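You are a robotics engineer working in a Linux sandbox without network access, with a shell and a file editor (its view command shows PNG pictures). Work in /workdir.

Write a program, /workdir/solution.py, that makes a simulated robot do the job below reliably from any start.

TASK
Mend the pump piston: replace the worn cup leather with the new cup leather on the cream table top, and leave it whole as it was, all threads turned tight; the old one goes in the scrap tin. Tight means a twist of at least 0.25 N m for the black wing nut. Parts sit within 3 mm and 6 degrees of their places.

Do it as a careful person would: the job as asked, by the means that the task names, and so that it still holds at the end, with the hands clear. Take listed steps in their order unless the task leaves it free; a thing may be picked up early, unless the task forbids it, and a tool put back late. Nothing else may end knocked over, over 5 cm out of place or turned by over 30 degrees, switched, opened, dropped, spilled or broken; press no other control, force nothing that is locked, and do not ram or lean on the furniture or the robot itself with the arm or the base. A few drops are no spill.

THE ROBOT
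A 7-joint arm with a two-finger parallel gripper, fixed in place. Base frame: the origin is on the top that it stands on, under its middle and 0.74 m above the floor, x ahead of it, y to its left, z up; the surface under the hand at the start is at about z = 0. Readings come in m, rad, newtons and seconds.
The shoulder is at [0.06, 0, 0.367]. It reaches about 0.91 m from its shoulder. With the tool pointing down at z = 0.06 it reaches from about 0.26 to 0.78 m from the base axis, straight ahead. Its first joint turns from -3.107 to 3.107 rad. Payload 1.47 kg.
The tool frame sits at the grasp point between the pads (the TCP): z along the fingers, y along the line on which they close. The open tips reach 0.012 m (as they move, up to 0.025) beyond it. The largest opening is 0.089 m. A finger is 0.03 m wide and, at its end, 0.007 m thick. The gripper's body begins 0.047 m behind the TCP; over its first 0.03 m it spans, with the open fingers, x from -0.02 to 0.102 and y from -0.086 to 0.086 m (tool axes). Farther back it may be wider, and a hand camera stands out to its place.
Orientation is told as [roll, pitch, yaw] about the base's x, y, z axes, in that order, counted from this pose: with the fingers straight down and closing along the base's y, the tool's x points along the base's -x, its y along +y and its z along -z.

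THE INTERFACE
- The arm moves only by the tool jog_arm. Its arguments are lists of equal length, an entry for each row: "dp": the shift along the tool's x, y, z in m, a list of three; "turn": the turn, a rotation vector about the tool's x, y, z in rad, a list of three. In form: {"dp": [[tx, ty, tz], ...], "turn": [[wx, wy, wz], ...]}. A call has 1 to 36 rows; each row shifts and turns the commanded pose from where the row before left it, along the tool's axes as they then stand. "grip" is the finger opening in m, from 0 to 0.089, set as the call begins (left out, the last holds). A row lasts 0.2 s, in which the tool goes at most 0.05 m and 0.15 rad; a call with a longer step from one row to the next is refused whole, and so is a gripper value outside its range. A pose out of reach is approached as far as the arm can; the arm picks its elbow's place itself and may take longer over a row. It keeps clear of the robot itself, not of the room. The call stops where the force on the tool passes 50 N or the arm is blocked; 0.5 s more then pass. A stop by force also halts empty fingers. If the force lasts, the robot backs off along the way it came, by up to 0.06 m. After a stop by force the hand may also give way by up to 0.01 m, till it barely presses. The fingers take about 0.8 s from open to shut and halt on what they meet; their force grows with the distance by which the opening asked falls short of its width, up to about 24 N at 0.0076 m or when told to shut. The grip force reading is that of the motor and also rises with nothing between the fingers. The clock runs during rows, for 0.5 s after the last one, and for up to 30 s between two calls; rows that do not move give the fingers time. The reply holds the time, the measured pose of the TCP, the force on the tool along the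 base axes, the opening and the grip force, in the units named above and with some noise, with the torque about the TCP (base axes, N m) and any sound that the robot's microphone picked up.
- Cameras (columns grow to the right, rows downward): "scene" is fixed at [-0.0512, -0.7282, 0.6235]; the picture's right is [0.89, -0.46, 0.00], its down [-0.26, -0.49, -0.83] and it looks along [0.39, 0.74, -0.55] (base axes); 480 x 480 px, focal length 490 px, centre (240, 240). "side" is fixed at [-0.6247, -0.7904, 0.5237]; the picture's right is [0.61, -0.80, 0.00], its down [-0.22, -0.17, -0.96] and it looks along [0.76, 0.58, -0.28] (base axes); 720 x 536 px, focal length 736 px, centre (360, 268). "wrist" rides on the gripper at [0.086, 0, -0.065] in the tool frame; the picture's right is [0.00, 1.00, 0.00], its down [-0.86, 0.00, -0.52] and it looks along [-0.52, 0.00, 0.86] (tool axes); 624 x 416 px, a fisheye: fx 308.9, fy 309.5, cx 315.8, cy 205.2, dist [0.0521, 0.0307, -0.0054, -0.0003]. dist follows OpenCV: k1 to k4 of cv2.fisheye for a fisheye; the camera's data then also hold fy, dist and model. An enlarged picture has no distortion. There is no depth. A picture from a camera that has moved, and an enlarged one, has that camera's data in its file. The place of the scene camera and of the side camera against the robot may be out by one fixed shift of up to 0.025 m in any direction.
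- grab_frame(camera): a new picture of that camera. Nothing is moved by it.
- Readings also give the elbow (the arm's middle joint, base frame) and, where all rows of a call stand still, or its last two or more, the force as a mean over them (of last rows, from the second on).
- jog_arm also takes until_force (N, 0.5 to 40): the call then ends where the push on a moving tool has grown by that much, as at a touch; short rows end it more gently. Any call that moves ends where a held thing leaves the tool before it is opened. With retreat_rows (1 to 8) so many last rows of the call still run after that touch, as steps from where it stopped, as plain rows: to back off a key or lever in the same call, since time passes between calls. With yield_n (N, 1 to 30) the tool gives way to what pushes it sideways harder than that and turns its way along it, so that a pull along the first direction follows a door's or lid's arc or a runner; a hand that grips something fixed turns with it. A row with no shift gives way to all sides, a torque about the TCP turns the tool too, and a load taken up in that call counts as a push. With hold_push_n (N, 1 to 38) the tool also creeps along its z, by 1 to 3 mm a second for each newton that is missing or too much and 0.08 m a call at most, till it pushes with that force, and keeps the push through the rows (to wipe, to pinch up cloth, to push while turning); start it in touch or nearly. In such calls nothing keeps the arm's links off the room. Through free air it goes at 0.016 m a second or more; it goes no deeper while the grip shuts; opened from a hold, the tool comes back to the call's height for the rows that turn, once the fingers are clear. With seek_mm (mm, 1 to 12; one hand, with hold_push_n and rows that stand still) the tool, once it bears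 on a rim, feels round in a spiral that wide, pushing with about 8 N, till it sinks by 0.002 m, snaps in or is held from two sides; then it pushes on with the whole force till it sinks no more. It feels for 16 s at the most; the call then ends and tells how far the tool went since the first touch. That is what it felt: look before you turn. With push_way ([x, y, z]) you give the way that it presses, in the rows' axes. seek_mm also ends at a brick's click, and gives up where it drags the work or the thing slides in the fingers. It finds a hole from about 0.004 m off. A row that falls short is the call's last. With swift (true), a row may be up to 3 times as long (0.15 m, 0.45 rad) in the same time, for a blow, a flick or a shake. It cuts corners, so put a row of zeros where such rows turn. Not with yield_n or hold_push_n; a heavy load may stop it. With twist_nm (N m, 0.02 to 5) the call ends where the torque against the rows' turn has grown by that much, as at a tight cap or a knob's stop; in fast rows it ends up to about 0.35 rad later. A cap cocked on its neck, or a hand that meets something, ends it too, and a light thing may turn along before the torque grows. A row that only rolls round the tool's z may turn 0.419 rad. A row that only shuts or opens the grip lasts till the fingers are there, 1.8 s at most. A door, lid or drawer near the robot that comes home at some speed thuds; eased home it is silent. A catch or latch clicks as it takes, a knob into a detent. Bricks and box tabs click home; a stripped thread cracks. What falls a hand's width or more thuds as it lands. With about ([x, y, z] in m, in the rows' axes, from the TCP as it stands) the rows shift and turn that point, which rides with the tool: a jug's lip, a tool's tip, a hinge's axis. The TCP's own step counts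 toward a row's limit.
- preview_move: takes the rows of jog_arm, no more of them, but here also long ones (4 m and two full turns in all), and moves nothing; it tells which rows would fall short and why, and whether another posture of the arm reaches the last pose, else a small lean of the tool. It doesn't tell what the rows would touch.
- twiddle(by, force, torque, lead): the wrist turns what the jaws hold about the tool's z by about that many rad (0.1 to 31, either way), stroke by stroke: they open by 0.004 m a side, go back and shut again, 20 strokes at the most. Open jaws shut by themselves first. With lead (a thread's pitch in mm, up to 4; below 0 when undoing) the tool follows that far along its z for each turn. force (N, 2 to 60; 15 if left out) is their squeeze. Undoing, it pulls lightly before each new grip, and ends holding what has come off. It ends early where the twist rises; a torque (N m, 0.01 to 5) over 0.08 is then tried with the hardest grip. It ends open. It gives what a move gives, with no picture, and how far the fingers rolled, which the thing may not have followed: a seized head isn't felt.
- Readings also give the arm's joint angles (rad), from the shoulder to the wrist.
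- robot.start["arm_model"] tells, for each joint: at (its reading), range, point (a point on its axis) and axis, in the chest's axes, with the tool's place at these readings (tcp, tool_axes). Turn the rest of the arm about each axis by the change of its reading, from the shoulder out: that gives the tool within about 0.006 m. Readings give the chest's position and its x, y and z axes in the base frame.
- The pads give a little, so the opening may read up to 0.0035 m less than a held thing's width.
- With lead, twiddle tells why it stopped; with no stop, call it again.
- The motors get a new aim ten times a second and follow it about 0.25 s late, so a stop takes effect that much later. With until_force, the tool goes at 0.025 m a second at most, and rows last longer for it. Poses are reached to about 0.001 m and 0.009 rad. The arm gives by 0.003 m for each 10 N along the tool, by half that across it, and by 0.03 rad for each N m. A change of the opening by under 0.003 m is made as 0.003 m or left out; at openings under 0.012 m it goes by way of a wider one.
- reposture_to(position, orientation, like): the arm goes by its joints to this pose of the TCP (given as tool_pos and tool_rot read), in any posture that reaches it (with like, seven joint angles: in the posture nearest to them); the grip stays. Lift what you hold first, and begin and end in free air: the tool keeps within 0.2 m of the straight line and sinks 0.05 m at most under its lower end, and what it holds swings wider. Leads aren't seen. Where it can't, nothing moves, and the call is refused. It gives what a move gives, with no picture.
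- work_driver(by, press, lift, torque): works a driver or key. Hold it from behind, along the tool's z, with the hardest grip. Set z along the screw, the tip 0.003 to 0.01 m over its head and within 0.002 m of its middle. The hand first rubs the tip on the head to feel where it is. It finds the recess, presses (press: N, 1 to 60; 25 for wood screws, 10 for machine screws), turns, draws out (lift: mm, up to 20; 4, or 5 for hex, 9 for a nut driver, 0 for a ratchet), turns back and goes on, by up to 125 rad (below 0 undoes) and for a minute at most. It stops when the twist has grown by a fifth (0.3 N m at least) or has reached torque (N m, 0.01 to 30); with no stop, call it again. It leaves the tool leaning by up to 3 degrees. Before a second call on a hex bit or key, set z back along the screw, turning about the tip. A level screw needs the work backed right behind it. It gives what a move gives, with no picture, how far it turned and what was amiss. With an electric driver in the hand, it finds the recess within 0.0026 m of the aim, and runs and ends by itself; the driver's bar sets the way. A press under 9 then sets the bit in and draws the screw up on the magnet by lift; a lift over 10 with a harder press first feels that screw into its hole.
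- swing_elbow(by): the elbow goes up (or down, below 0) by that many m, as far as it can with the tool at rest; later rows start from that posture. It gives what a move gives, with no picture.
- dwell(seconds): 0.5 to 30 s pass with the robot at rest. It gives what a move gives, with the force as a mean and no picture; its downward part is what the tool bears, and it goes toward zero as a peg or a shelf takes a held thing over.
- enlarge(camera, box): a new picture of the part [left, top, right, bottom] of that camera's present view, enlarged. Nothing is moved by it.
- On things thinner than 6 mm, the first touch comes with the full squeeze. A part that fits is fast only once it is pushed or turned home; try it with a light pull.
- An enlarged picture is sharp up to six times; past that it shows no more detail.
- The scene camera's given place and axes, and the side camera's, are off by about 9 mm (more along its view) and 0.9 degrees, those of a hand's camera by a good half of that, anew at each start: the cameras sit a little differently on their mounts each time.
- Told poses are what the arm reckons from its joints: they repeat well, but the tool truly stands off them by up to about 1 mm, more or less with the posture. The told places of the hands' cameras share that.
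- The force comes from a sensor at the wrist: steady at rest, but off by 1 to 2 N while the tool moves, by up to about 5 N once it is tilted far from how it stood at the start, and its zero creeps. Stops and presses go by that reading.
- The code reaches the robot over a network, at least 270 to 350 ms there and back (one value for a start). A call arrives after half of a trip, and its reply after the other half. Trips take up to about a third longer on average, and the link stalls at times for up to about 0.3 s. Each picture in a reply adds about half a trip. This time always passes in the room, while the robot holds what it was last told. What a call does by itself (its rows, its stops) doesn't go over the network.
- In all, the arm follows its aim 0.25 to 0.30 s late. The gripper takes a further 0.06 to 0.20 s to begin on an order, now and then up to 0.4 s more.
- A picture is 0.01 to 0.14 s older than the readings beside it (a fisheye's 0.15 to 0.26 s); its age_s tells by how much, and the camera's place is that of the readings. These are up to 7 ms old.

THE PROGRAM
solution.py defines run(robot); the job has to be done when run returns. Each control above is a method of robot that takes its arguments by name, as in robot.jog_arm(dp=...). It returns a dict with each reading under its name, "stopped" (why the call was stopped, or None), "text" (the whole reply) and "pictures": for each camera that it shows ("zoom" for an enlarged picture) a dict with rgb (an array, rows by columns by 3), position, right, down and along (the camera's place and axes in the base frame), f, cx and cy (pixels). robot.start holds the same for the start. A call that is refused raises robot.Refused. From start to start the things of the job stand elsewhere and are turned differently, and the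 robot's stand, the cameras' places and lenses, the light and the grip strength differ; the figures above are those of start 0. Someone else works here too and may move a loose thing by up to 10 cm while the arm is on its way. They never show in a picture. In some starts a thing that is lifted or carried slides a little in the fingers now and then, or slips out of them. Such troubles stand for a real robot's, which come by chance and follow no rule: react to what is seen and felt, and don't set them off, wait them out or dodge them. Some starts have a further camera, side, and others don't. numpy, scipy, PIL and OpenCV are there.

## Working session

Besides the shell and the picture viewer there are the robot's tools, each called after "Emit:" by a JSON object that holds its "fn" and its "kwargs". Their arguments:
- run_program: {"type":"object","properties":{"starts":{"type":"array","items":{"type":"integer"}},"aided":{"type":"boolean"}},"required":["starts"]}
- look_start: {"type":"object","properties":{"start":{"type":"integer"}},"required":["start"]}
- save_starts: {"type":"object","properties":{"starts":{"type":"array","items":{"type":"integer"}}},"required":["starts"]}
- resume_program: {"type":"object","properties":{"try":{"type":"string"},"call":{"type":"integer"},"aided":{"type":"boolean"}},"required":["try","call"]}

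Start 0 reads:
time: 0.0
tool_pos: [0.4462, -0.1233, 0.3269]
tool_rot: [0.002, -0.002, 0.002]
force: [0.0, 0.0, 0.0]
ft_torque: [0.0, 0.01, 0.0]
gripper_width: 0.0887
grasp_force: 0.1
joint angles: [-1.848, -0.913, 1.183, 2.197, 0.833, 1.456, 2.149]
elbow: [0.1669, 0.1979, 0.5622]
chest position: [-0.0, 0.0001, 0.3668]
chest axes: [[1.0, 0.0004, 0.0], [-0.0004, 1.0, 0.0], [0.0, 0.0, 1.0]]
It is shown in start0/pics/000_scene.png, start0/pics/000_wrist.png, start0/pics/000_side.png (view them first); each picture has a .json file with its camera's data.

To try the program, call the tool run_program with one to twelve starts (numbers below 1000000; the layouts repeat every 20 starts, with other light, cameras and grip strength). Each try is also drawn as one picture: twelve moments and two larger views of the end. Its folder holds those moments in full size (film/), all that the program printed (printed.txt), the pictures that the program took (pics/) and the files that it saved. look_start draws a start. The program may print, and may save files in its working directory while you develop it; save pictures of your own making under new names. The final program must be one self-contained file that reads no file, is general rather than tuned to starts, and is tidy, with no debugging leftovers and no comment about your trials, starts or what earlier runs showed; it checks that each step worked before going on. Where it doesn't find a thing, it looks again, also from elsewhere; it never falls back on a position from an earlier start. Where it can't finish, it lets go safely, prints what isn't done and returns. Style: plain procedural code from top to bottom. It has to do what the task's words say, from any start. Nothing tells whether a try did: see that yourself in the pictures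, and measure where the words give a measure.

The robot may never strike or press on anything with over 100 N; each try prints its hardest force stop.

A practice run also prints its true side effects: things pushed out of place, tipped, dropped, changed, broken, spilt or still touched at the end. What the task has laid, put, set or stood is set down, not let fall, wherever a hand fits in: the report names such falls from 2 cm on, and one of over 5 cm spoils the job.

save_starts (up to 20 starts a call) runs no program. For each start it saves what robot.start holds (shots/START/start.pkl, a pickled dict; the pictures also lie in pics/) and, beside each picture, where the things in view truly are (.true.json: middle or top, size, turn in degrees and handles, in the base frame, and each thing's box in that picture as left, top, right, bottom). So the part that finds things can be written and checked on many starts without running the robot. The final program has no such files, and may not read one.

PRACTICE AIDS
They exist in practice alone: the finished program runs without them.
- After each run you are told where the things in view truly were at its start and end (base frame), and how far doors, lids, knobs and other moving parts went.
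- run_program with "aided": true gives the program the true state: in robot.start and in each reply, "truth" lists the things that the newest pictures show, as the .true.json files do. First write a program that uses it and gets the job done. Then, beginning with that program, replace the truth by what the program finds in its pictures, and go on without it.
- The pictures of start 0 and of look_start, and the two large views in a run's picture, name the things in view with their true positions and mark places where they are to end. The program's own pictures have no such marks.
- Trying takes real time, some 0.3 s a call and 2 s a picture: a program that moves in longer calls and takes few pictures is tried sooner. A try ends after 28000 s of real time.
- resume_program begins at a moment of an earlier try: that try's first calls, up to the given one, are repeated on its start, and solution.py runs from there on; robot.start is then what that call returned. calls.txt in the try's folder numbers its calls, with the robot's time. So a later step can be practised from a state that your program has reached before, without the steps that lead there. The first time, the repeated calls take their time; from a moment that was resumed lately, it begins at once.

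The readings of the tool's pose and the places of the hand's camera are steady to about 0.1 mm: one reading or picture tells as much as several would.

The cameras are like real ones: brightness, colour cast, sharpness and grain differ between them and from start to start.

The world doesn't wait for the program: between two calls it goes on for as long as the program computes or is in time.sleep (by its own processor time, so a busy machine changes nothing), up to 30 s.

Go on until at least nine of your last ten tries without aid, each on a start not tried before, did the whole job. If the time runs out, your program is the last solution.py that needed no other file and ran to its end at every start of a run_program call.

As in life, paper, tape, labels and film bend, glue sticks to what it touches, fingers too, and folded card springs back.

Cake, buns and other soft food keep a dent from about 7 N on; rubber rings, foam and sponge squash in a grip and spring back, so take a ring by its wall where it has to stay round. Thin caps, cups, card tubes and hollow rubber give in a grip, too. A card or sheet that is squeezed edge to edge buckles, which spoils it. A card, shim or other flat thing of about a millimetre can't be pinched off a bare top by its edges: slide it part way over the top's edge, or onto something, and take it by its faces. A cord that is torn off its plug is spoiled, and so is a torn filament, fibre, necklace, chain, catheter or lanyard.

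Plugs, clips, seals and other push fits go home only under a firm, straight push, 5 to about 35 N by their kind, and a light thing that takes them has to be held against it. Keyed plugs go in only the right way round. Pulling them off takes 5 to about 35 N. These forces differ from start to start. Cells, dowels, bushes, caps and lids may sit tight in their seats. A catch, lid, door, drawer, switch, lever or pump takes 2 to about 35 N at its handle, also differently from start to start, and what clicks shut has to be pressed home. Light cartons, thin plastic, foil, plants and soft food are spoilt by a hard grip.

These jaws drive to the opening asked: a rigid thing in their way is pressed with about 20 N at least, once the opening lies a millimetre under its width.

```bash
cd /workdir; ls -laR . | head -50; cat start0/pics/*.json; nproc; free -g; python3 -c "import sys,cv2,numpy,scipy;print(sys.version,cv2.__version__,numpy.__version__,scipy.__version__)"; pip list 2>/dev/null
```

```text
.:
total 16
drwxr-xr-x  4 agent agent 4096 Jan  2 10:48 .
drwxr-xr-x 22 root  root  4096 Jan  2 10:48 ..
drwxr-xr-x  2 agent agent 4096 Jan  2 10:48 pics
drwxr-xr-x  3 agent agent 4096 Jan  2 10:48 start0

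./pics:
total 8
drwxr-xr-x 2 agent agent 4096 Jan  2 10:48 .
drwxr-xr-x 4 agent agent 4096 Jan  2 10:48 ..

./start0:
total 12
drwxr-xr-x 3 agent agent 4096 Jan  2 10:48 .
drwxr-xr-x 4 agent agent 4096 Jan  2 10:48 ..
drwxr-xr-x 2 agent agent 4096 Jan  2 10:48 pics

./start0/pics:
total 1180
drwxr-xr-x 2 agent agent   4096 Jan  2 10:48 .
drwxr-xr-x 3 agent agent   4096 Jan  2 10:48 ..
-rw-r--r-- 1 agent agent    199 Jan  1  1970 000_scene.json
-rw-r--r-- 1 agent agent 299745 Jan  1  1970 000_scene.png
-rw-r--r-- 1 agent agent    200 Jan  1  1970 000_side.json
-rw-r--r-- 1 agent agent 508046 Jan  1  1970 000_side.png
-rw-r--r-- 1 agent agent    271 Jan  1  1970 000_wrist.json
-rw-r--r-- 1 agent agent 371016 Jan  1  1970 000_wrist.png
{"position": [-0.0512, -0.7282, 0.6235], "right": [0.8856, -0.4644, 0.0], "down": [-0.2568, -0.4897, -0.8332], "along": [0.3869, 0.738, -0.5529], "f": 489.9, "cx": 240.0, "cy": 240.0, "age_s": 0.107}{"position": [-0.6247, -0.7904, 0.5237], "right": [0.6057, -0.7957, 0.0], "down": [-0.2242, -0.1707, -0.9595], "along": [0.7634, 0.5812, -0.2818], "f": 736.3, "cx": 360.0, "cy": 268.0, "age_s": 0.088}{"position": [0.3594, -0.1241, 0.3913], "right": [-0.0017, 1.0, 0.0021], "down": [0.856, 0.0005, 0.5171], "along": [0.5171, 0.0027, -0.856], "f": 308.9, "cx": 315.8, "cy": 205.2, "fy": 309.5, "dist": [0.0521, 0.0307, -0.0054, -0.0003], "model": "fisheye", "age_s": 0.178}2
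               total        used        free      shared  buff/cache   available
Mem:               3           0           3           0           0           3
Swap:              0           0           0
3.13.15 (main, Aug  5 2026, 12:25:43) [GCC 15.3.0] 4.12.0 2.3.5 1.16.1
```

View /workdir/start0/pics/000_scene.png

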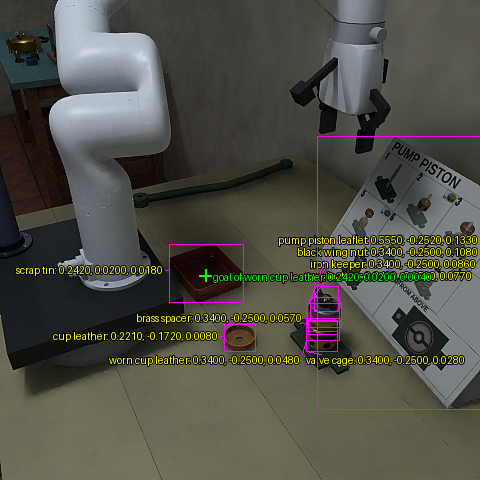

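View /workdir/start0/pics/000_wrist.png

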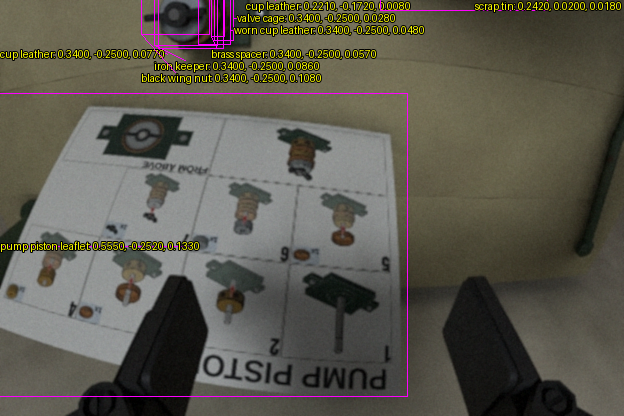

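View /workdir/start0/pics/000_side.png

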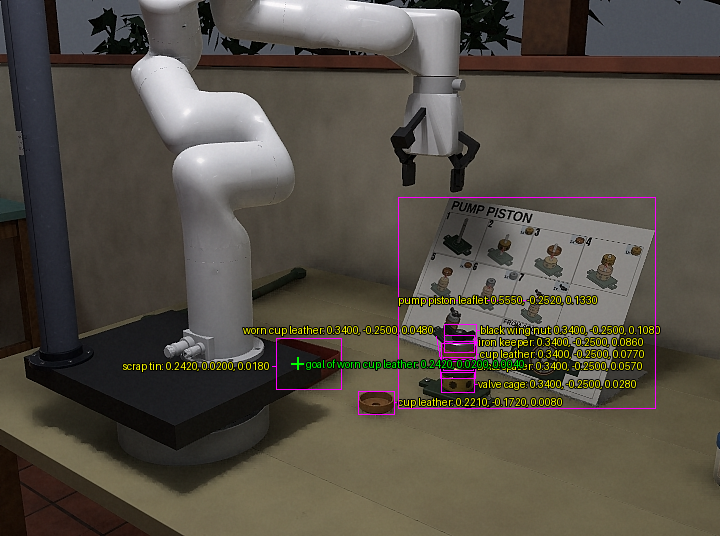

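Emit:
{"fn": "save_starts", "kwargs": {"starts": [0,1,2,3,4,5,6,7,8,9,10,11,12,13,14,15,16,17,18,19]}}

```text
shots/0: start.pkl, pics/000_scene.true.json, pics/000_wrist.true.json, pics/000_side.true.json
shots/1: start.pkl, pics/000_scene.true.json, pics/000_wrist.true.json, pics/000_side.true.json
shots/2: start.pkl, pics/000_scene.true.json, pics/000_wrist.true.json, pics/000_side.true.json
shots/3: start.pkl, pics/000_scene.true.json, pics/000_wrist.true.json, pics/000_side.true.json
shots/4: start.pkl, pics/000_scene.true.json, pics/000_wrist.true.json, pics/000_side.true.json
shots/5: start.pkl, pics/000_scene.true.json, pics/000_wrist.true.json, pics/000_side.true.json
shots/6: start.pkl, pics/000_scene.true.json, pics/000_wrist.true.json, pics/000_side.true.json
shots/7: start.pkl, pics/000_scene.true.json, pics/000_wrist.true.json, pics/000_side.true.json
shots/8: start.pkl, pics/000_scene.true.json, pics/000_wrist.true.json, pics/000_side.true.json
shots/9: start.pkl, pics/000_scene.true.json, pics/000_wrist.true.json, pics/000_side.true.json
shots/10: start.pkl, pics/000_scene.true.json, pics/000_wrist.true.json, pics/000_side.true.json
shots/11: start.pkl, pics/000_scene.true.json, pics/000_wrist.true.json, pics/000_side.true.json
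shots/12: start.pkl, pics/000_scene.true.json, pics/000_wrist.true.json, pics/000_side.true.json
shots/13: start.pkl, pics/000_scene.true.json, pics/000_wrist.true.json, pics/000_side.true.json
shots/14: start.pkl, pics/000_scene.true.json, pics/000_wrist.true.json, pics/000_side.true.json
shots/15: start.pkl, pics/000_scene.true.json, pics/000_wrist.true.json, pics/000_side.true.json
shots/16: start.pkl, pics/000_scene.true.json, pics/000_wrist.true.json, pics/000_side.true.json
shots/17: start.pkl, pics/000_scene.true.json, pics/000_wrist.true.json, pics/000_side.true.json
shots/18: start.pkl, pics/000_scene.true.json, pics/000_wrist.true.json, pics/000_side.true.json
shots/19: start.pkl, pics/000_scene.true.json, pics/000_wrist.true.json, pics/000_side.true.json
```

```bash
cd /workdir; ls -R shots/0; cat shots/0/pics/000_scene.true.json; echo; python3 -c "
import pickle
d=pickle.load(open('shots/0/start.pkl','rb'))
for k,v in d.items():
    if k=='pictures':
        for c,p in v.items(): print(c,{a:(b if a!='rgb' else b.shape) for a,b in p.items()})
    else: print(k,':',v)
"
```

```text
shots/0:
pics
start.pkl

shots/0/pics:
000_scene.json
000_scene.png
000_scene.true.json
000_side.json
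000_side.png
000_side.true.json
000_wrist.json
000_wrist.png
000_wrist.true.json
{"time_s": 0.0, "things": [{"name": "valve cage", "centre": [0.34, -0.25, 0.028], "size": [0.052, 0.052, 0.024], "yaw": -90.0, "tilt": 0, "foot_top_z": [0.016, 0.04], "box": [306, 331, 337, 351]}, {"name": "cup leather", "centre": [0.221, -0.172, 0.008], "size": [0.056, 0.056, 0.015], "yaw": 17.0, "tilt": 0, "foot_top_z": [0.0, 0.015], "box": [224, 324, 255, 351]}, {"name": "brass spacer", "centre": [0.34, -0.25, 0.057], "size": [0.046, 0.046, 0.026], "yaw": -90.0, "tilt": 0, "foot_top_z": [0.044, 0.07], "box": [308, 320, 337, 334]}, {"name": "cup leather", "centre": [0.34, -0.25, 0.077], "size": [0.056, 0.056, 0.015], "yaw": -90.0, "tilt": 0, "foot_top_z": [0.07, 0.085], "box": [307, 303, 341, 327]}, {"name": "iron keeper", "centre": [0.34, -0.25, 0.086], "size": [0.046, 0.046, 0.024], "yaw": -90.0, "tilt": 0, "foot_top_z": [0.074, 0.098], "box": [310, 297, 339, 321]}, {"name": "black wing nut", "centre": [0.34, -0.25, 0.108], "size": [0.056, 0.023, 0.02], "yaw": -90.0, "tilt": 0, "foot_top_z": [0.098, 0.118], "box": [314, 286, 338, 311]}, {"name": "worn cup leather", "centre": [0.34, -0.25, 0.048], "size": [0.056, 0.056, 0.015], "yaw": -90.0, "tilt": 0, "foot_top_z": [0.04, 0.055], "box": [306, 318, 339, 340]}, {"name": "scrap tin", "top": [0.242, 0.02, 0.004], "size": [0.12, 0.1], "yaw": -86.0}, {"name": "pump piston leaflet", "centre": [0.555, -0.252, 0.133], "size": [0.42, 0.193, 0.265], "yaw": -97.0, "tilt": 0, "foot_top_z": [0.0, 0.265], "box": [317, 136, 480, 409]}, {"name": "scrap tin", "centre": [0.242, 0.02, 0.018], "size": [0.13, 0.11, 0.035], "yaw": -86.0, "tilt": 0, "foot_top_z": [0.0, 0.035], "box": [169, 244, 243, 302]}]}
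stopped : None
text : time: 0.0
tool_pos: [0.4462, -0.1233, 0.3269]
tool_rot: [0.002, -0.002, 0.002]
force: [0.0, 0.0, 0.0]
ft_torque: [0.0, 0.01, 0.0]
gripper_width: 0.0887
grasp_force: 0.1
joint angles: [-1.848, -0.913, 1.183, 2.197, 0.833, 1.456, 2.149]
elbow: [0.1669, 0.1979, 0.5622]
chest position: [-0.0, 0.0001, 0.3668]
chest axes: [[1.0, 0.0004, 0.0], [-0.0004, 1.0, 0.0], [0.0, 0.0, 1.0]]
time : 0.0
tool_pos : [0.4462, -0.1233, 0.3269]
tool_rot : [0.002, -0.002, 0.002]
force : [0.0, 0.0, 0.0]
ft_torque : [0.0, 0.01, 0.0]
gripper_width : 0.0887
grasp_force : 0.1
joint angles : [-1.848, -0.913, 1.183, 2.197, 0.833, 1.456, 2.149]
elbow : [0.1669, 0.1979, 0.5622]
chest position : [-0.0, 0.0001, 0.3668]
chest axes : [[1.0, 0.0004, 0.0], [-0.0004, 1.0, 0.0], [0.0, 0.0, 1.0]]
scene {'position': array([-0.0512, -0.7282,  0.6235]), 'right': array([ 0.8856, -0.4644,  0.    ]), 'down': array([-0.2568, -0.4897, -0.8332]), 'along': array([ 0.3869,  0.738 , -0.5529]), 'f': 489.9, 'cx': 240.0, 'cy': 240.0, 'age_s': 0.107, 'rgb': (480, 480, 3)}
wrist {'position': array([ 0.3594, -0.1241,  0.3913]), 'right': array([-0.0017,  1.    ,  0.0021]), 'down': array([8.560e-01, 5.000e-04, 5.171e-01]), 'along': array([ 0.5171,  0.0027, -0.856 ]), 'f': 308.9, 'cx': 315.8, 'cy': 205.2, 'fy': 309.5, 'dist': array([ 0.0521,  0.0307, -0.0054, -0.0003]), 'model': 'fisheye', 'age_s': 0.178, 'rgb': (416, 624, 3)}
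side {'position': array([-0.6247, -0.7904,  0.5237]), 'right': array([ 0.6057, -0.7957,  0.    ]), 'down': array([-0.2242, -0.1707, -0.9595]), 'along': array([ 0.7634,  0.5812, -0.2818]), 'f': 736.3, 'cx': 360.0, 'cy': 268.0, 'age_s': 0.088, 'rgb': (536, 720, 3)}
arm_model : {'at': [-1.8483, -0.91333, 1.18403, 2.19719, 0.83252, 1.45491, 2.14885], 'range': [[-3.05433, 3.05433], [-2.02458, 2.05949], [-3.05433, 3.05433], [-0.05236, 3.15905], [-3.05433, 3.05433], [-1.65806, 3.10669], [-3.05433, 3.05433]], 'point': [[0.06, 0.0, 0.0], [0.06, 0.0, 0.0], [0.1235, 0.223, 0.1791], [0.167, 0.1981, 0.1948], [0.4043, -0.0605, 0.2068], [0.4043, -0.0605, 0.2068], [0.446, -0.1239, 0.1098]], 'axis': [[0.0, 0.0, 1.0], [0.9618, -0.2739, 0.0], [0.2168, 0.7612, 0.6111], [0.5178, 0.441, -0.7331], [0.5433, -0.8314, -0.1164], [0.8373, 0.5468, 0.0023], [0.0015, 0.002, -1.0]], 'slides': [False, False, False, False, False, False, False], 'tcp': [0.4462, -0.1236, -0.04], 'tool_axes': [[-1.0, -0.0005, -0.0015], [-0.0005, 1.0, 0.002], [0.0015, 0.002, -1.0]]}
```

```bash
cd /workdir; python3 -c "
import pickle,json,numpy as np
for s in range(20):
    d=pickle.load(open(f'shots/{s}/start.pkl','rb'))
    print('==',s,d['tool_pos'],d['tool_rot'],d['joint angles'],list(d['pictures']), d['pictures']['scene']['position'], d['pictures']['scene']['rgb'].shape, round(d['pictures']['scene']['f']))
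    t=json.load(open(f'shots/{s}/pics/000_scene.true.json'))
    for x in t['things']:
        if 'centre' in x: print('   ',x['name'],x['centre'],x['size'],x['yaw'],x['tilt'],x['foot_top_z'])
"
python3 -c "
from PIL import Image
for cam in ['scene','wrist']:
  ims=[Image.open(f'/workdir/shots/{s}/pics/000_{cam}.png') for s in range(20)]
  w,h=ims[0].size
  for k in range(2):
    M=Image.new('RGB',(w*4,h*3))
    for i,im in enumerate(ims[k*10:k*10+10]): M.paste(im,((i%4)*w,(i//4)*h))
    M.save(f'/tmp/m_{cam}{k}.png')
"
```

```text
== 0 [0.4462, -0.1233, 0.3269] [0.002, -0.002, 0.002] [-1.848, -0.913, 1.183, 2.197, 0.833, 1.456, 2.149] ['scene', 'wrist', 'side'] [-0.0512 -0.7282  0.6235] (480, 480, 3) 490
    valve cage [0.34, -0.25, 0.028] [0.052, 0.052, 0.024] -90.0 0 [0.016, 0.04]
    cup leather [0.221, -0.172, 0.008] [0.056, 0.056, 0.015] 17.0 0 [0.0, 0.015]
    brass spacer [0.34, -0.25, 0.057] [0.046, 0.046, 0.026] -90.0 0 [0.044, 0.07]
    cup leather [0.34, -0.25, 0.077] [0.056, 0.056, 0.015] -90.0 0 [0.07, 0.085]
    iron keeper [0.34, -0.25, 0.086] [0.046, 0.046, 0.024] -90.0 0 [0.074, 0.098]
    black wing nut [0.34, -0.25, 0.108] [0.056, 0.023, 0.02] -90.0 0 [0.098, 0.118]
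    worn cup leather [0.34, -0.25, 0.048] [0.056, 0.056, 0.015] -90.0 0 [0.04, 0.055]
    pump piston leaflet [0.555, -0.252, 0.133] [0.42, 0.193, 0.265] -97.0 0 [0.0, 0.265]
    scrap tin [0.242, 0.02, 0.018] [0.13, 0.11, 0.035] -86.0 0 [0.0, 0.035]
== 1 [0.4614, -0.0381, 0.3344] [0.0, 0.0, 0.002] [1.431, 1.066, -1.991, 2.173, 0.925, 1.592, 2.283] ['scene', 'wrist', 'side'] [-0.3202 -0.8729  0.7354] (480, 480, 3) 659
    valve cage [0.29, -0.2, 0.028] [0.052, 0.052, 0.024] -90.0 0 [0.016, 0.04]
    cup leather [0.156, -0.181, 0.008] [0.056, 0.056, 0.015] -114.0 0 [0.0, 0.015]
    brass spacer [0.29, -0.2, 0.057] [0.046, 0.046, 0.026] -90.0 0 [0.044, 0.07]
    cup leather [0.29, -0.2, 0.077] [0.056, 0.056, 0.015] -90.0 0 [0.07, 0.085]
    iron keeper [0.29, -0.2, 0.086] [0.046, 0.046, 0.024] -90.0 0 [0.074, 0.098]
    black wing nut [0.29, -0.2, 0.108] [0.056, 0.023, 0.02] -90.0 0 [0.098, 0.118]
    worn cup leather [0.29, -0.2, 0.048] [0.056, 0.056, 0.015] -90.0 0 [0.04, 0.055]
    pump piston leaflet [0.542, -0.155, 0.133] [0.42, 0.193, 0.265] -87.0 0 [0.0, 0.265]
    scrap tin [0.312, 0.019, 0.018] [0.13, 0.11, 0.035] -96.0 0 [0.0, 0.035]
== 2 [0.4529, -0.2648, 0.3304] [0.0, 0.0, 0.0] [-0.538, 0.012, -0.054, 2.016, 0.0, 1.112, 2.548] ['scene', 'wrist', 'side'] [-0.3266 -0.4547  0.7283] (480, 480, 3) 500
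    valve cage [0.134, -0.276, 0.028] [0.052, 0.052, 0.024] -135.0 0 [0.016, 0.04]
    cup leather [0.229, -0.119, 0.008] [0.056, 0.056, 0.015] 87.0 0 [0.0, 0.015]
    brass spacer [0.134, -0.276, 0.057] [0.046, 0.046, 0.026] -135.0 0 [0.044, 0.07]
    cup leather [0.134, -0.276, 0.077] [0.056, 0.056, 0.015] -135.0 0 [0.07, 0.085]
    iron keeper [0.134, -0.276, 0.086] [0.046, 0.046, 0.024] -135.0 0 [0.074, 0.098]
    black wing nut [0.134, -0.276, 0.108] [0.056, 0.023, 0.02] -135.0 0 [0.098, 0.118]
    worn cup leather [0.134, -0.276, 0.048] [0.056, 0.056, 0.015] -135.0 0 [0.04, 0.055]
    pump piston leaflet [0.309, -0.44, 0.133] [0.42, 0.193, 0.265] -134.0 0 [0.0, 0.265]
== 3 [0.4627, -0.0201, 0.3179] [0.0, -0.002, 0.002] [1.478, 1.082, -1.962, 2.204, 0.955, 1.564, 2.316] ['scene', 'wrist', 'side'] [-0.1113 -0.4295  0.5653] (480, 480, 3) 649
    valve cage [0.39, -0.1, 0.028] [0.052, 0.052, 0.024] -90.0 0 [0.016, 0.04]
    cup leather [0.288, -0.109, 0.008] [0.056, 0.056, 0.015] -36.0 0 [0.0, 0.015]
    brass spacer [0.39, -0.1, 0.057] [0.046, 0.046, 0.026] -90.0 0 [0.044, 0.07]
    cup leather [0.39, -0.1, 0.077] [0.056, 0.056, 0.015] -90.0 0 [0.07, 0.085]
    iron keeper [0.39, -0.1, 0.086] [0.046, 0.046, 0.024] -90.0 0 [0.074, 0.098]
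    black wing nut [0.39, -0.1, 0.108] [0.056, 0.023, 0.02] -90.0 0 [0.098, 0.118]
    worn cup leather [0.39, -0.1, 0.048] [0.056, 0.056, 0.015] -90.0 0 [0.04, 0.055]
    pump piston leaflet [0.602, -0.066, 0.133] [0.42, 0.193, 0.265] -106.0 0 [0.0, 0.265]
    scrap tin [0.335, 0.213, 0.018] [0.13, 0.11, 0.035] -63.0 0 [0.0, 0.035]
== 4 [0.3829, 0.081, 0.3596] [0.0, 0.0, 0.001] [1.223, -0.728, -0.764, 2.379, -0.49, 1.363, -2.431] ['scene', 'wrist', 'side'] [-0.2724 -0.794   0.8736] (480, 480, 3) 659
    valve cage [0.34, -0.1, 0.028] [0.052, 0.052, 0.024] -90.0 0 [0.016, 0.04]
    cup leather [0.251, -0.095, 0.008] [0.056, 0.056, 0.015] 167.0 0 [0.0, 0.015]
    brass spacer [0.34, -0.1, 0.057] [0.046, 0.046, 0.026] -90.0 0 [0.044, 0.07]
    cup leather [0.34, -0.1, 0.077] [0.056, 0.056, 0.015] -90.0 0 [0.07, 0.085]
    iron keeper [0.34, -0.1, 0.086] [0.046, 0.046, 0.024] -90.0 0 [0.074, 0.098]
    black wing nut [0.34, -0.1, 0.108] [0.056, 0.023, 0.02] -90.0 0 [0.098, 0.118]
    worn cup leather [0.34, -0.1, 0.048] [0.056, 0.056, 0.015] -90.0 0 [0.04, 0.055]
    scrap tin [0.289, 0.232, 0.018] [0.13, 0.11, 0.035] -130.0 0 [0.0, 0.035]
    pump piston leaflet [0.608, -0.133, 0.133] [0.42, 0.193, 0.265] -85.0 0 [0.0, 0.265]
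== 5 [0.4072, 0.1633, 0.3729] [0.0, 0.0, 0.0] [1.283, -0.436, -0.719, 2.218, -0.295, 1.272, -2.44] ['scene', 'wrist', 'side'] [0.0333 0.9558 0.7091] (480, 480, 3) 491
    valve cage [0.34, 0.35, 0.028] [0.052, 0.052, 0.024] -90.0 0 [0.016, 0.04]
    cup leather [0.245, 0.155, 0.008] [0.056, 0.056, 0.015] -36.0 0 [0.0, 0.015]
    brass spacer [0.34, 0.35, 0.057] [0.046, 0.046, 0.026] -90.0 0 [0.044, 0.07]
    cup leather [0.34, 0.35, 0.077] [0.056, 0.056, 0.015] -90.0 0 [0.07, 0.085]
    iron keeper [0.34, 0.35, 0.086] [0.046, 0.046, 0.024] -90.0 0 [0.074, 0.098]
    black wing nut [0.34, 0.35, 0.108] [0.056, 0.023, 0.02] -90.0 0 [0.098, 0.118]
    worn cup leather [0.34, 0.35, 0.048] [0.056, 0.056, 0.015] -90.0 0 [0.04, 0.055]
    pump piston leaflet [0.552, 0.405, 0.133] [0.42, 0.193, 0.265] -102.0 0 [0.0, 0.265]
    pump barrel [0.64, -0.05, 0.13] [0.104, 0.104, 0.26] -90.0 0 [0.0, 0.26]
    tallow pot [0.34, -0.08, 0.031] [0.076, 0.076, 0.062] -90.0 0 [0.0, 0.062]
== 6 [0.3786, -0.2657, 0.3975] [0.0, 0.0, 0.0] [-0.81, -0.216, 0.105, 2.066, 0.024, 1.292, 2.426] ['scene', 'wrist', 'side'] [-0.0457  0.3195  0.8264] (480, 480, 3) 504
    valve cage [0.39, -0.15, 0.028] [0.052, 0.052, 0.024] -90.0 0 [0.016, 0.04]
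    cup leather [0.425, -0.055, 0.008] [0.056, 0.056, 0.015] -100.0 0 [0.0, 0.015]
    brass spacer [0.39, -0.15, 0.057] [0.046, 0.046, 0.026] -90.0 0 [0.044, 0.07]
    cup leather [0.39, -0.15, 0.077] [0.056, 0.056, 0.015] -90.0 0 [0.07, 0.085]
    iron keeper [0.39, -0.15, 0.086] [0.046, 0.046, 0.024] -90.0 0 [0.074, 0.098]
    black wing nut [0.39, -0.15, 0.108] [0.056, 0.023, 0.02] -90.0 0 [0.098, 0.118]
    worn cup leather [0.39, -0.15, 0.048] [0.056, 0.056, 0.015] -90.0 0 [0.04, 0.055]
== 7 [0.0853, 0.4499, 0.34] [-0.002, 0.002, 0.002] [1.391, -0.07, 0.12, 2.082, 0.01, 1.131, -1.637] ['scene', 'wrist', 'side'] [-0.0161  1.0636  0.6044] (480, 480, 3) 533
    valve cage [0.34, 0.35, 0.028] [0.052, 0.052, 0.024] -90.0 0 [0.016, 0.04]
    cup leather [0.347, 0.252, 0.008] [0.056, 0.056, 0.015] 12.0 0 [0.0, 0.015]
    brass spacer [0.34, 0.35, 0.057] [0.046, 0.046, 0.026] -90.0 0 [0.044, 0.07]
    cup leather [0.34, 0.35, 0.077] [0.056, 0.056, 0.015] -90.0 0 [0.07, 0.085]
    iron keeper [0.34, 0.35, 0.086] [0.046, 0.046, 0.024] -90.0 0 [0.074, 0.098]
    black wing nut [0.34, 0.35, 0.108] [0.056, 0.023, 0.02] -90.0 0 [0.098, 0.118]
    worn cup leather [0.34, 0.35, 0.048] [0.056, 0.056, 0.015] -90.0 0 [0.04, 0.055]
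    scrap tin [0.225, 0.621, 0.018] [0.13, 0.11, 0.035] -96.0 0 [0.0, 0.035]
== 8 [0.456, -0.0787, 0.3519] [0.002, 0.0, 0.0] [-1.716, -0.88, 1.136, 2.154, 0.777, 1.492, 2.29] ['scene', 'wrist', 'side'] [-0.1997 -1.6657  1.3801] (480, 480, 3) 659
    valve cage [0.29, -0.15, 0.028] [0.052, 0.052, 0.024] -90.0 0 [0.016, 0.04]
    cup leather [0.153, -0.319, 0.008] [0.056, 0.056, 0.015] -43.0 0 [0.0, 0.015]
    brass spacer [0.29, -0.15, 0.057] [0.046, 0.046, 0.026] -90.0 0 [0.044, 0.07]
    cup leather [0.29, -0.15, 0.077] [0.056, 0.056, 0.015] -90.0 0 [0.07, 0.085]
    iron keeper [0.29, -0.15, 0.086] [0.046, 0.046, 0.024] -90.0 0 [0.074, 0.098]
    black wing nut [0.29, -0.15, 0.108] [0.056, 0.023, 0.02] -90.0 0 [0.098, 0.118]
    worn cup leather [0.29, -0.15, 0.048] [0.056, 0.056, 0.015] -90.0 0 [0.04, 0.055]
    pump piston leaflet [0.518, -0.076, 0.133] [0.42, 0.193, 0.265] -73.0 0 [0.0, 0.265]
    scrap tin [0.289, 0.106, 0.018] [0.13, 0.11, 0.035] -86.0 0 [0.0, 0.035]
== 9 [0.3911, 0.2468, 0.3508] [-0.002, -0.002, 0.002] [0.672, -0.204, -0.028, 2.189, -0.009, 1.157, -2.496] ['scene', 'wrist', 'side'] [0.6977 0.6599 0.7796] (480, 480, 3) 549
    valve cage [0.559, 0.007, 0.028] [0.052, 0.052, 0.024] -135.0 0 [0.016, 0.04]
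    cup leather [0.474, -0.099, 0.008] [0.056, 0.056, 0.015] -78.0 0 [0.0, 0.015]
    brass spacer [0.559, 0.007, 0.057] [0.046, 0.046, 0.026] -135.0 0 [0.044, 0.07]
    cup leather [0.559, 0.007, 0.077] [0.056, 0.056, 0.015] -135.0 0 [0.07, 0.085]
    iron keeper [0.559, 0.007, 0.086] [0.046, 0.046, 0.024] -135.0 0 [0.074, 0.098]
    black wing nut [0.559, 0.007, 0.108] [0.056, 0.023, 0.02] -135.0 0 [0.098, 0.118]
    worn cup leather [0.559, 0.007, 0.048] [0.056, 0.056, 0.015] -135.0 0 [0.04, 0.055]
== 10 [0.4968, 0.0154, 0.3113] [0.0, -0.002, 0.0] [-1.527, 0.703, 1.81, 2.14, -0.714, 1.285, -2.548] ['scene', 'wrist', 'side'] [0.8711 0.0392 0.806 ] (480, 480, 3) 536
    valve cage [0.4, -0.39, 0.028] [0.052, 0.052, 0.024] -180.0 0 [0.016, 0.04]
    cup leather [0.3, -0.366, 0.008] [0.056, 0.056, 0.015] 83.0 0 [0.0, 0.015]
    brass spacer [0.4, -0.39, 0.057] [0.046, 0.046, 0.026] -180.0 0 [0.044, 0.07]
    cup leather [0.4, -0.39, 0.077] [0.056, 0.056, 0.015] -180.0 0 [0.07, 0.085]
    iron keeper [0.4, -0.39, 0.086] [0.046, 0.046, 0.024] -180.0 0 [0.074, 0.098]
    black wing nut [0.4, -0.39, 0.108] [0.056, 0.023, 0.02] -180.0 0 [0.098, 0.118]
    worn cup leather [0.4, -0.39, 0.048] [0.056, 0.056, 0.015] -180.0 0 [0.04, 0.055]
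    scrap tin [0.633, -0.266, 0.018] [0.13, 0.11, 0.035] -155.0 0 [0.0, 0.035]
== 11 [0.4561, -0.0797, 0.343] [0.0, 0.0, 0.002] [-1.716, -0.883, 1.152, 2.171, 0.787, 1.47, 2.283] ['scene', 'wrist', 'side'] [ 0.937  -0.0393  0.7381] (480, 480, 3) 503
    valve cage [0.3, -0.39, 0.028] [0.052, 0.052, 0.024] -180.0 0 [0.016, 0.04]
    cup leather [0.079, -0.373, 0.008] [0.056, 0.056, 0.015] -171.0 0 [0.0, 0.015]
    brass spacer [0.3, -0.39, 0.057] [0.046, 0.046, 0.026] -180.0 0 [0.044, 0.07]
    cup leather [0.3, -0.39, 0.077] [0.056, 0.056, 0.015] -180.0 0 [0.07, 0.085]
    iron keeper [0.3, -0.39, 0.086] [0.046, 0.046, 0.024] -180.0 0 [0.074, 0.098]
    black wing nut [0.3, -0.39, 0.108] [0.056, 0.023, 0.02] -180.0 0 [0.098, 0.118]
    worn cup leather [0.3, -0.39, 0.048] [0.056, 0.056, 0.015] -180.0 0 [0.04, 0.055]
    scrap tin [0.613, -0.286, 0.018] [0.13, 0.11, 0.035] 143.0 0 [0.0, 0.035]
== 12 [0.3908, -0.0233, 0.4018] [0.0, 0.0, 0.0] [0.895, -0.719, -0.702, 2.272, -0.442, 1.47, -2.765] ['scene', 'wrist', 'side'] [1.3361 0.1295 0.7789] (480, 480, 3) 659
    valve cage [0.3, -0.39, 0.028] [0.052, 0.052, 0.024] -180.0 0 [0.016, 0.04]
    cup leather [0.357, -0.48, 0.008] [0.056, 0.056, 0.015] -62.0 0 [0.0, 0.015]
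    brass spacer [0.3, -0.39, 0.057] [0.046, 0.046, 0.026] -180.0 0 [0.044, 0.07]
    cup leather [0.3, -0.39, 0.077] [0.056, 0.056, 0.015] -180.0 0 [0.07, 0.085]
    iron keeper [0.3, -0.39, 0.086] [0.046, 0.046, 0.024] -180.0 0 [0.074, 0.098]
    black wing nut [0.3, -0.39, 0.108] [0.056, 0.023, 0.02] -180.0 0 [0.098, 0.118]
    worn cup leather [0.3, -0.39, 0.048] [0.056, 0.056, 0.015] -180.0 0 [0.04, 0.055]
== 13 [0.2599, -0.316, 0.3477] [0.0, 0.0, 0.0] [-1.117, -0.337, 0.098, 2.32, 0.035, 1.157, 2.103] ['scene', 'wrist', 'side'] [1.1726 0.4052 0.7968] (480, 480, 3) 659
    valve cage [0.4, -0.39, 0.028] [0.052, 0.052, 0.024] -180.0 0 [0.016, 0.04]
    cup leather [0.148, -0.436, 0.008] [0.056, 0.056, 0.015] 37.0 0 [0.0, 0.015]
    brass spacer [0.4, -0.39, 0.057] [0.046, 0.046, 0.026] -180.0 0 [0.044, 0.07]
    cup leather [0.4, -0.39, 0.077] [0.056, 0.056, 0.015] -180.0 0 [0.07, 0.085]
    iron keeper [0.4, -0.39, 0.086] [0.046, 0.046, 0.024] -180.0 0 [0.074, 0.098]
    black wing nut [0.4, -0.39, 0.108] [0.056, 0.023, 0.02] -180.0 0 [0.098, 0.118]
    worn cup leather [0.4, -0.39, 0.048] [0.056, 0.056, 0.015] -180.0 0 [0.04, 0.055]
    tallow pot [-0.03, -0.39, 0.031] [0.076, 0.076, 0.062] 180.0 0 [0.0, 0.062]
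== 14 [0.4597, -0.0548, 0.3289] [0.002, 0.0, -0.004] [-1.66, -0.902, 1.175, 2.201, 0.819, 1.45, 2.334] ['scene', 'wrist', 'side'] [ 0.7921 -1.1648  1.2927] (480, 480, 3) 659
    valve cage [0.629, -0.078, 0.028] [0.052, 0.052, 0.024] -45.0 0 [0.016, 0.04]
    cup leather [0.812, -0.117, 0.008] [0.056, 0.056, 0.015] -83.0 0 [0.0, 0.015]
    brass spacer [0.629, -0.078, 0.057] [0.046, 0.046, 0.026] -45.0 0 [0.044, 0.07]
    cup leather [0.629, -0.078, 0.077] [0.056, 0.056, 0.015] -45.0 0 [0.07, 0.085]
    iron keeper [0.629, -0.078, 0.086] [0.046, 0.046, 0.024] -45.0 0 [0.074, 0.098]
    black wing nut [0.629, -0.078, 0.108] [0.056, 0.023, 0.02] -45.0 0 [0.098, 0.118]
    worn cup leather [0.629, -0.078, 0.048] [0.056, 0.056, 0.015] -45.0 0 [0.04, 0.055]
    pump piston leaflet [0.647, 0.21, 0.133] [0.42, 0.193, 0.265] -32.0 0 [0.0, 0.265]
    scrap tin [0.325, 0.162, 0.018] [0.13, 0.11, 0.035] -16.0 0 [0.0, 0.035]
== 15 [0.3538, -0.3375, 0.3691] [0.0, 0.002, -0.002] [-0.881, -0.096, 0.024, 2.026, 0.002, 1.213, 2.286] ['scene', 'wrist', 'side'] [-0.2569 -0.7307  0.9516] (480, 480, 3) 659
    valve cage [0.39, -0.25, 0.028] [0.052, 0.052, 0.024] -90.0 0 [0.016, 0.04]
    cup leather [0.163, -0.314, 0.008] [0.056, 0.056, 0.015] -111.0 0 [0.0, 0.015]
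    brass spacer [0.39, -0.25, 0.057] [0.046, 0.046, 0.026] -90.0 0 [0.044, 0.07]
    cup leather [0.39, -0.25, 0.077] [0.056, 0.056, 0.015] -90.0 0 [0.07, 0.085]
    iron keeper [0.39, -0.25, 0.086] [0.046, 0.046, 0.024] -90.0 0 [0.074, 0.098]
    black wing nut [0.39, -0.25, 0.108] [0.056, 0.023, 0.02] -90.0 0 [0.098, 0.118]
    worn cup leather [0.39, -0.25, 0.048] [0.056, 0.056, 0.015] -90.0 0 [0.04, 0.055]
== 16 [0.3967, -0.2705, 0.3991] [0.0, 0.002, 0.002] [-0.712, -0.159, 0.033, 2.005, 0.005, 1.297, 2.459] ['scene', 'wrist', 'side'] [1.2564 0.1205 0.8306] (480, 480, 3) 659
    valve cage [0.3, -0.39, 0.028] [0.052, 0.052, 0.024] -180.0 0 [0.016, 0.04]
    cup leather [0.151, -0.382, 0.008] [0.056, 0.056, 0.015] -145.0 0 [0.0, 0.015]
    brass spacer [0.3, -0.39, 0.057] [0.046, 0.046, 0.026] -180.0 0 [0.044, 0.07]
    cup leather [0.3, -0.39, 0.077] [0.056, 0.056, 0.015] -180.0 0 [0.07, 0.085]
    iron keeper [0.3, -0.39, 0.086] [0.046, 0.046, 0.024] -180.0 0 [0.074, 0.098]
    black wing nut [0.3, -0.39, 0.108] [0.056, 0.023, 0.02] -180.0 0 [0.098, 0.118]
    worn cup leather [0.3, -0.39, 0.048] [0.056, 0.056, 0.015] -180.0 0 [0.04, 0.055]
    pump piston leaflet [0.366, -0.595, 0.133] [0.42, 0.193, 0.265] 171.0 0 [0.0, 0.265]
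== 17 [0.3934, 0.2438, 0.3456] [0.0, 0.0, 0.0] [0.744, -0.201, -0.105, 2.199, -0.023, 1.143, -2.492] ['scene', 'wrist', 'side'] [-0.0723 -0.8709  0.7571] (480, 480, 3) 659
    valve cage [0.39, -0.1, 0.028] [0.052, 0.052, 0.024] -90.0 0 [0.016, 0.04]
    cup leather [0.457, -0.101, 0.008] [0.056, 0.056, 0.015] -149.0 0 [0.0, 0.015]
    brass spacer [0.39, -0.1, 0.057] [0.046, 0.046, 0.026] -90.0 0 [0.044, 0.07]
    cup leather [0.39, -0.1, 0.077] [0.056, 0.056, 0.015] -90.0 0 [0.07, 0.085]
    iron keeper [0.39, -0.1, 0.086] [0.046, 0.046, 0.024] -90.0 0 [0.074, 0.098]
    black wing nut [0.39, -0.1, 0.108] [0.056, 0.023, 0.02] -90.0 0 [0.098, 0.118]
    worn cup leather [0.39, -0.1, 0.048] [0.056, 0.056, 0.015] -90.0 0 [0.04, 0.055]
    scrap tin [0.269, 0.151, 0.018] [0.13, 0.11, 0.035] -82.0 0 [0.0, 0.035]
    pump piston leaflet [0.619, 0.066, 0.133] [0.42, 0.193, 0.265] -93.0 0 [0.0, 0.265]
== 18 [0.3936, -0.2431, 0.3871] [0.0, 0.0, 0.0] [-0.782, -0.223, 0.138, 2.101, 0.031, 1.262, 2.485] ['scene', 'wrist', 'side'] [0.997  0.1176 0.6782] (480, 480, 3) 563
    valve cage [0.35, -0.34, 0.028] [0.052, 0.052, 0.024] -180.0 0 [0.016, 0.04]
    cup leather [0.235, -0.097, 0.008] [0.056, 0.056, 0.015] -2.0 0 [0.0, 0.015]
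    brass spacer [0.35, -0.34, 0.057] [0.046, 0.046, 0.026] -180.0 0 [0.044, 0.07]
    cup leather [0.35, -0.34, 0.077] [0.056, 0.056, 0.015] -180.0 0 [0.07, 0.085]
    iron keeper [0.35, -0.34, 0.086] [0.046, 0.046, 0.024] -180.0 0 [0.074, 0.098]
    black wing nut [0.35, -0.34, 0.108] [0.056, 0.023, 0.02] -180.0 0 [0.098, 0.118]
    worn cup leather [0.35, -0.34, 0.048] [0.056, 0.056, 0.015] -180.0 0 [0.04, 0.055]
== 19 [0.4629, 0.0042, 0.3153] [0.0, 0.0, 0.002] [1.545, 1.075, -1.955, 2.211, 0.953, 1.552, 2.381] ['scene', 'wrist', 'side'] [-0.5249 -0.8137  0.7793] (480, 480, 3) 659
    valve cage [0.29, -0.25, 0.028] [0.052, 0.052, 0.024] -90.0 0 [0.016, 0.04]
    cup leather [0.24, -0.432, 0.008] [0.056, 0.056, 0.015] 115.0 0 [0.0, 0.015]
    brass spacer [0.29, -0.25, 0.057] [0.046, 0.046, 0.026] -90.0 0 [0.044, 0.07]
    cup leather [0.29, -0.25, 0.077] [0.056, 0.056, 0.015] -90.0 0 [0.07, 0.085]
    iron keeper [0.29, -0.25, 0.086] [0.046, 0.046, 0.024] -90.0 0 [0.074, 0.098]
    black wing nut [0.29, -0.25, 0.108] [0.056, 0.023, 0.02] -90.0 0 [0.098, 0.118]
    worn cup leather [0.29, -0.25, 0.048] [0.056, 0.056, 0.015] -90.0 0 [0.04, 0.055]
    pump piston leaflet [0.522, -0.244, 0.133] [0.42, 0.193, 0.265] -98.0 0 [0.0, 0.265]
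    scrap tin [0.217, 0.085, 0.018] [0.13, 0.11, 0.035] -63.0 0 [0.0, 0.035]
```

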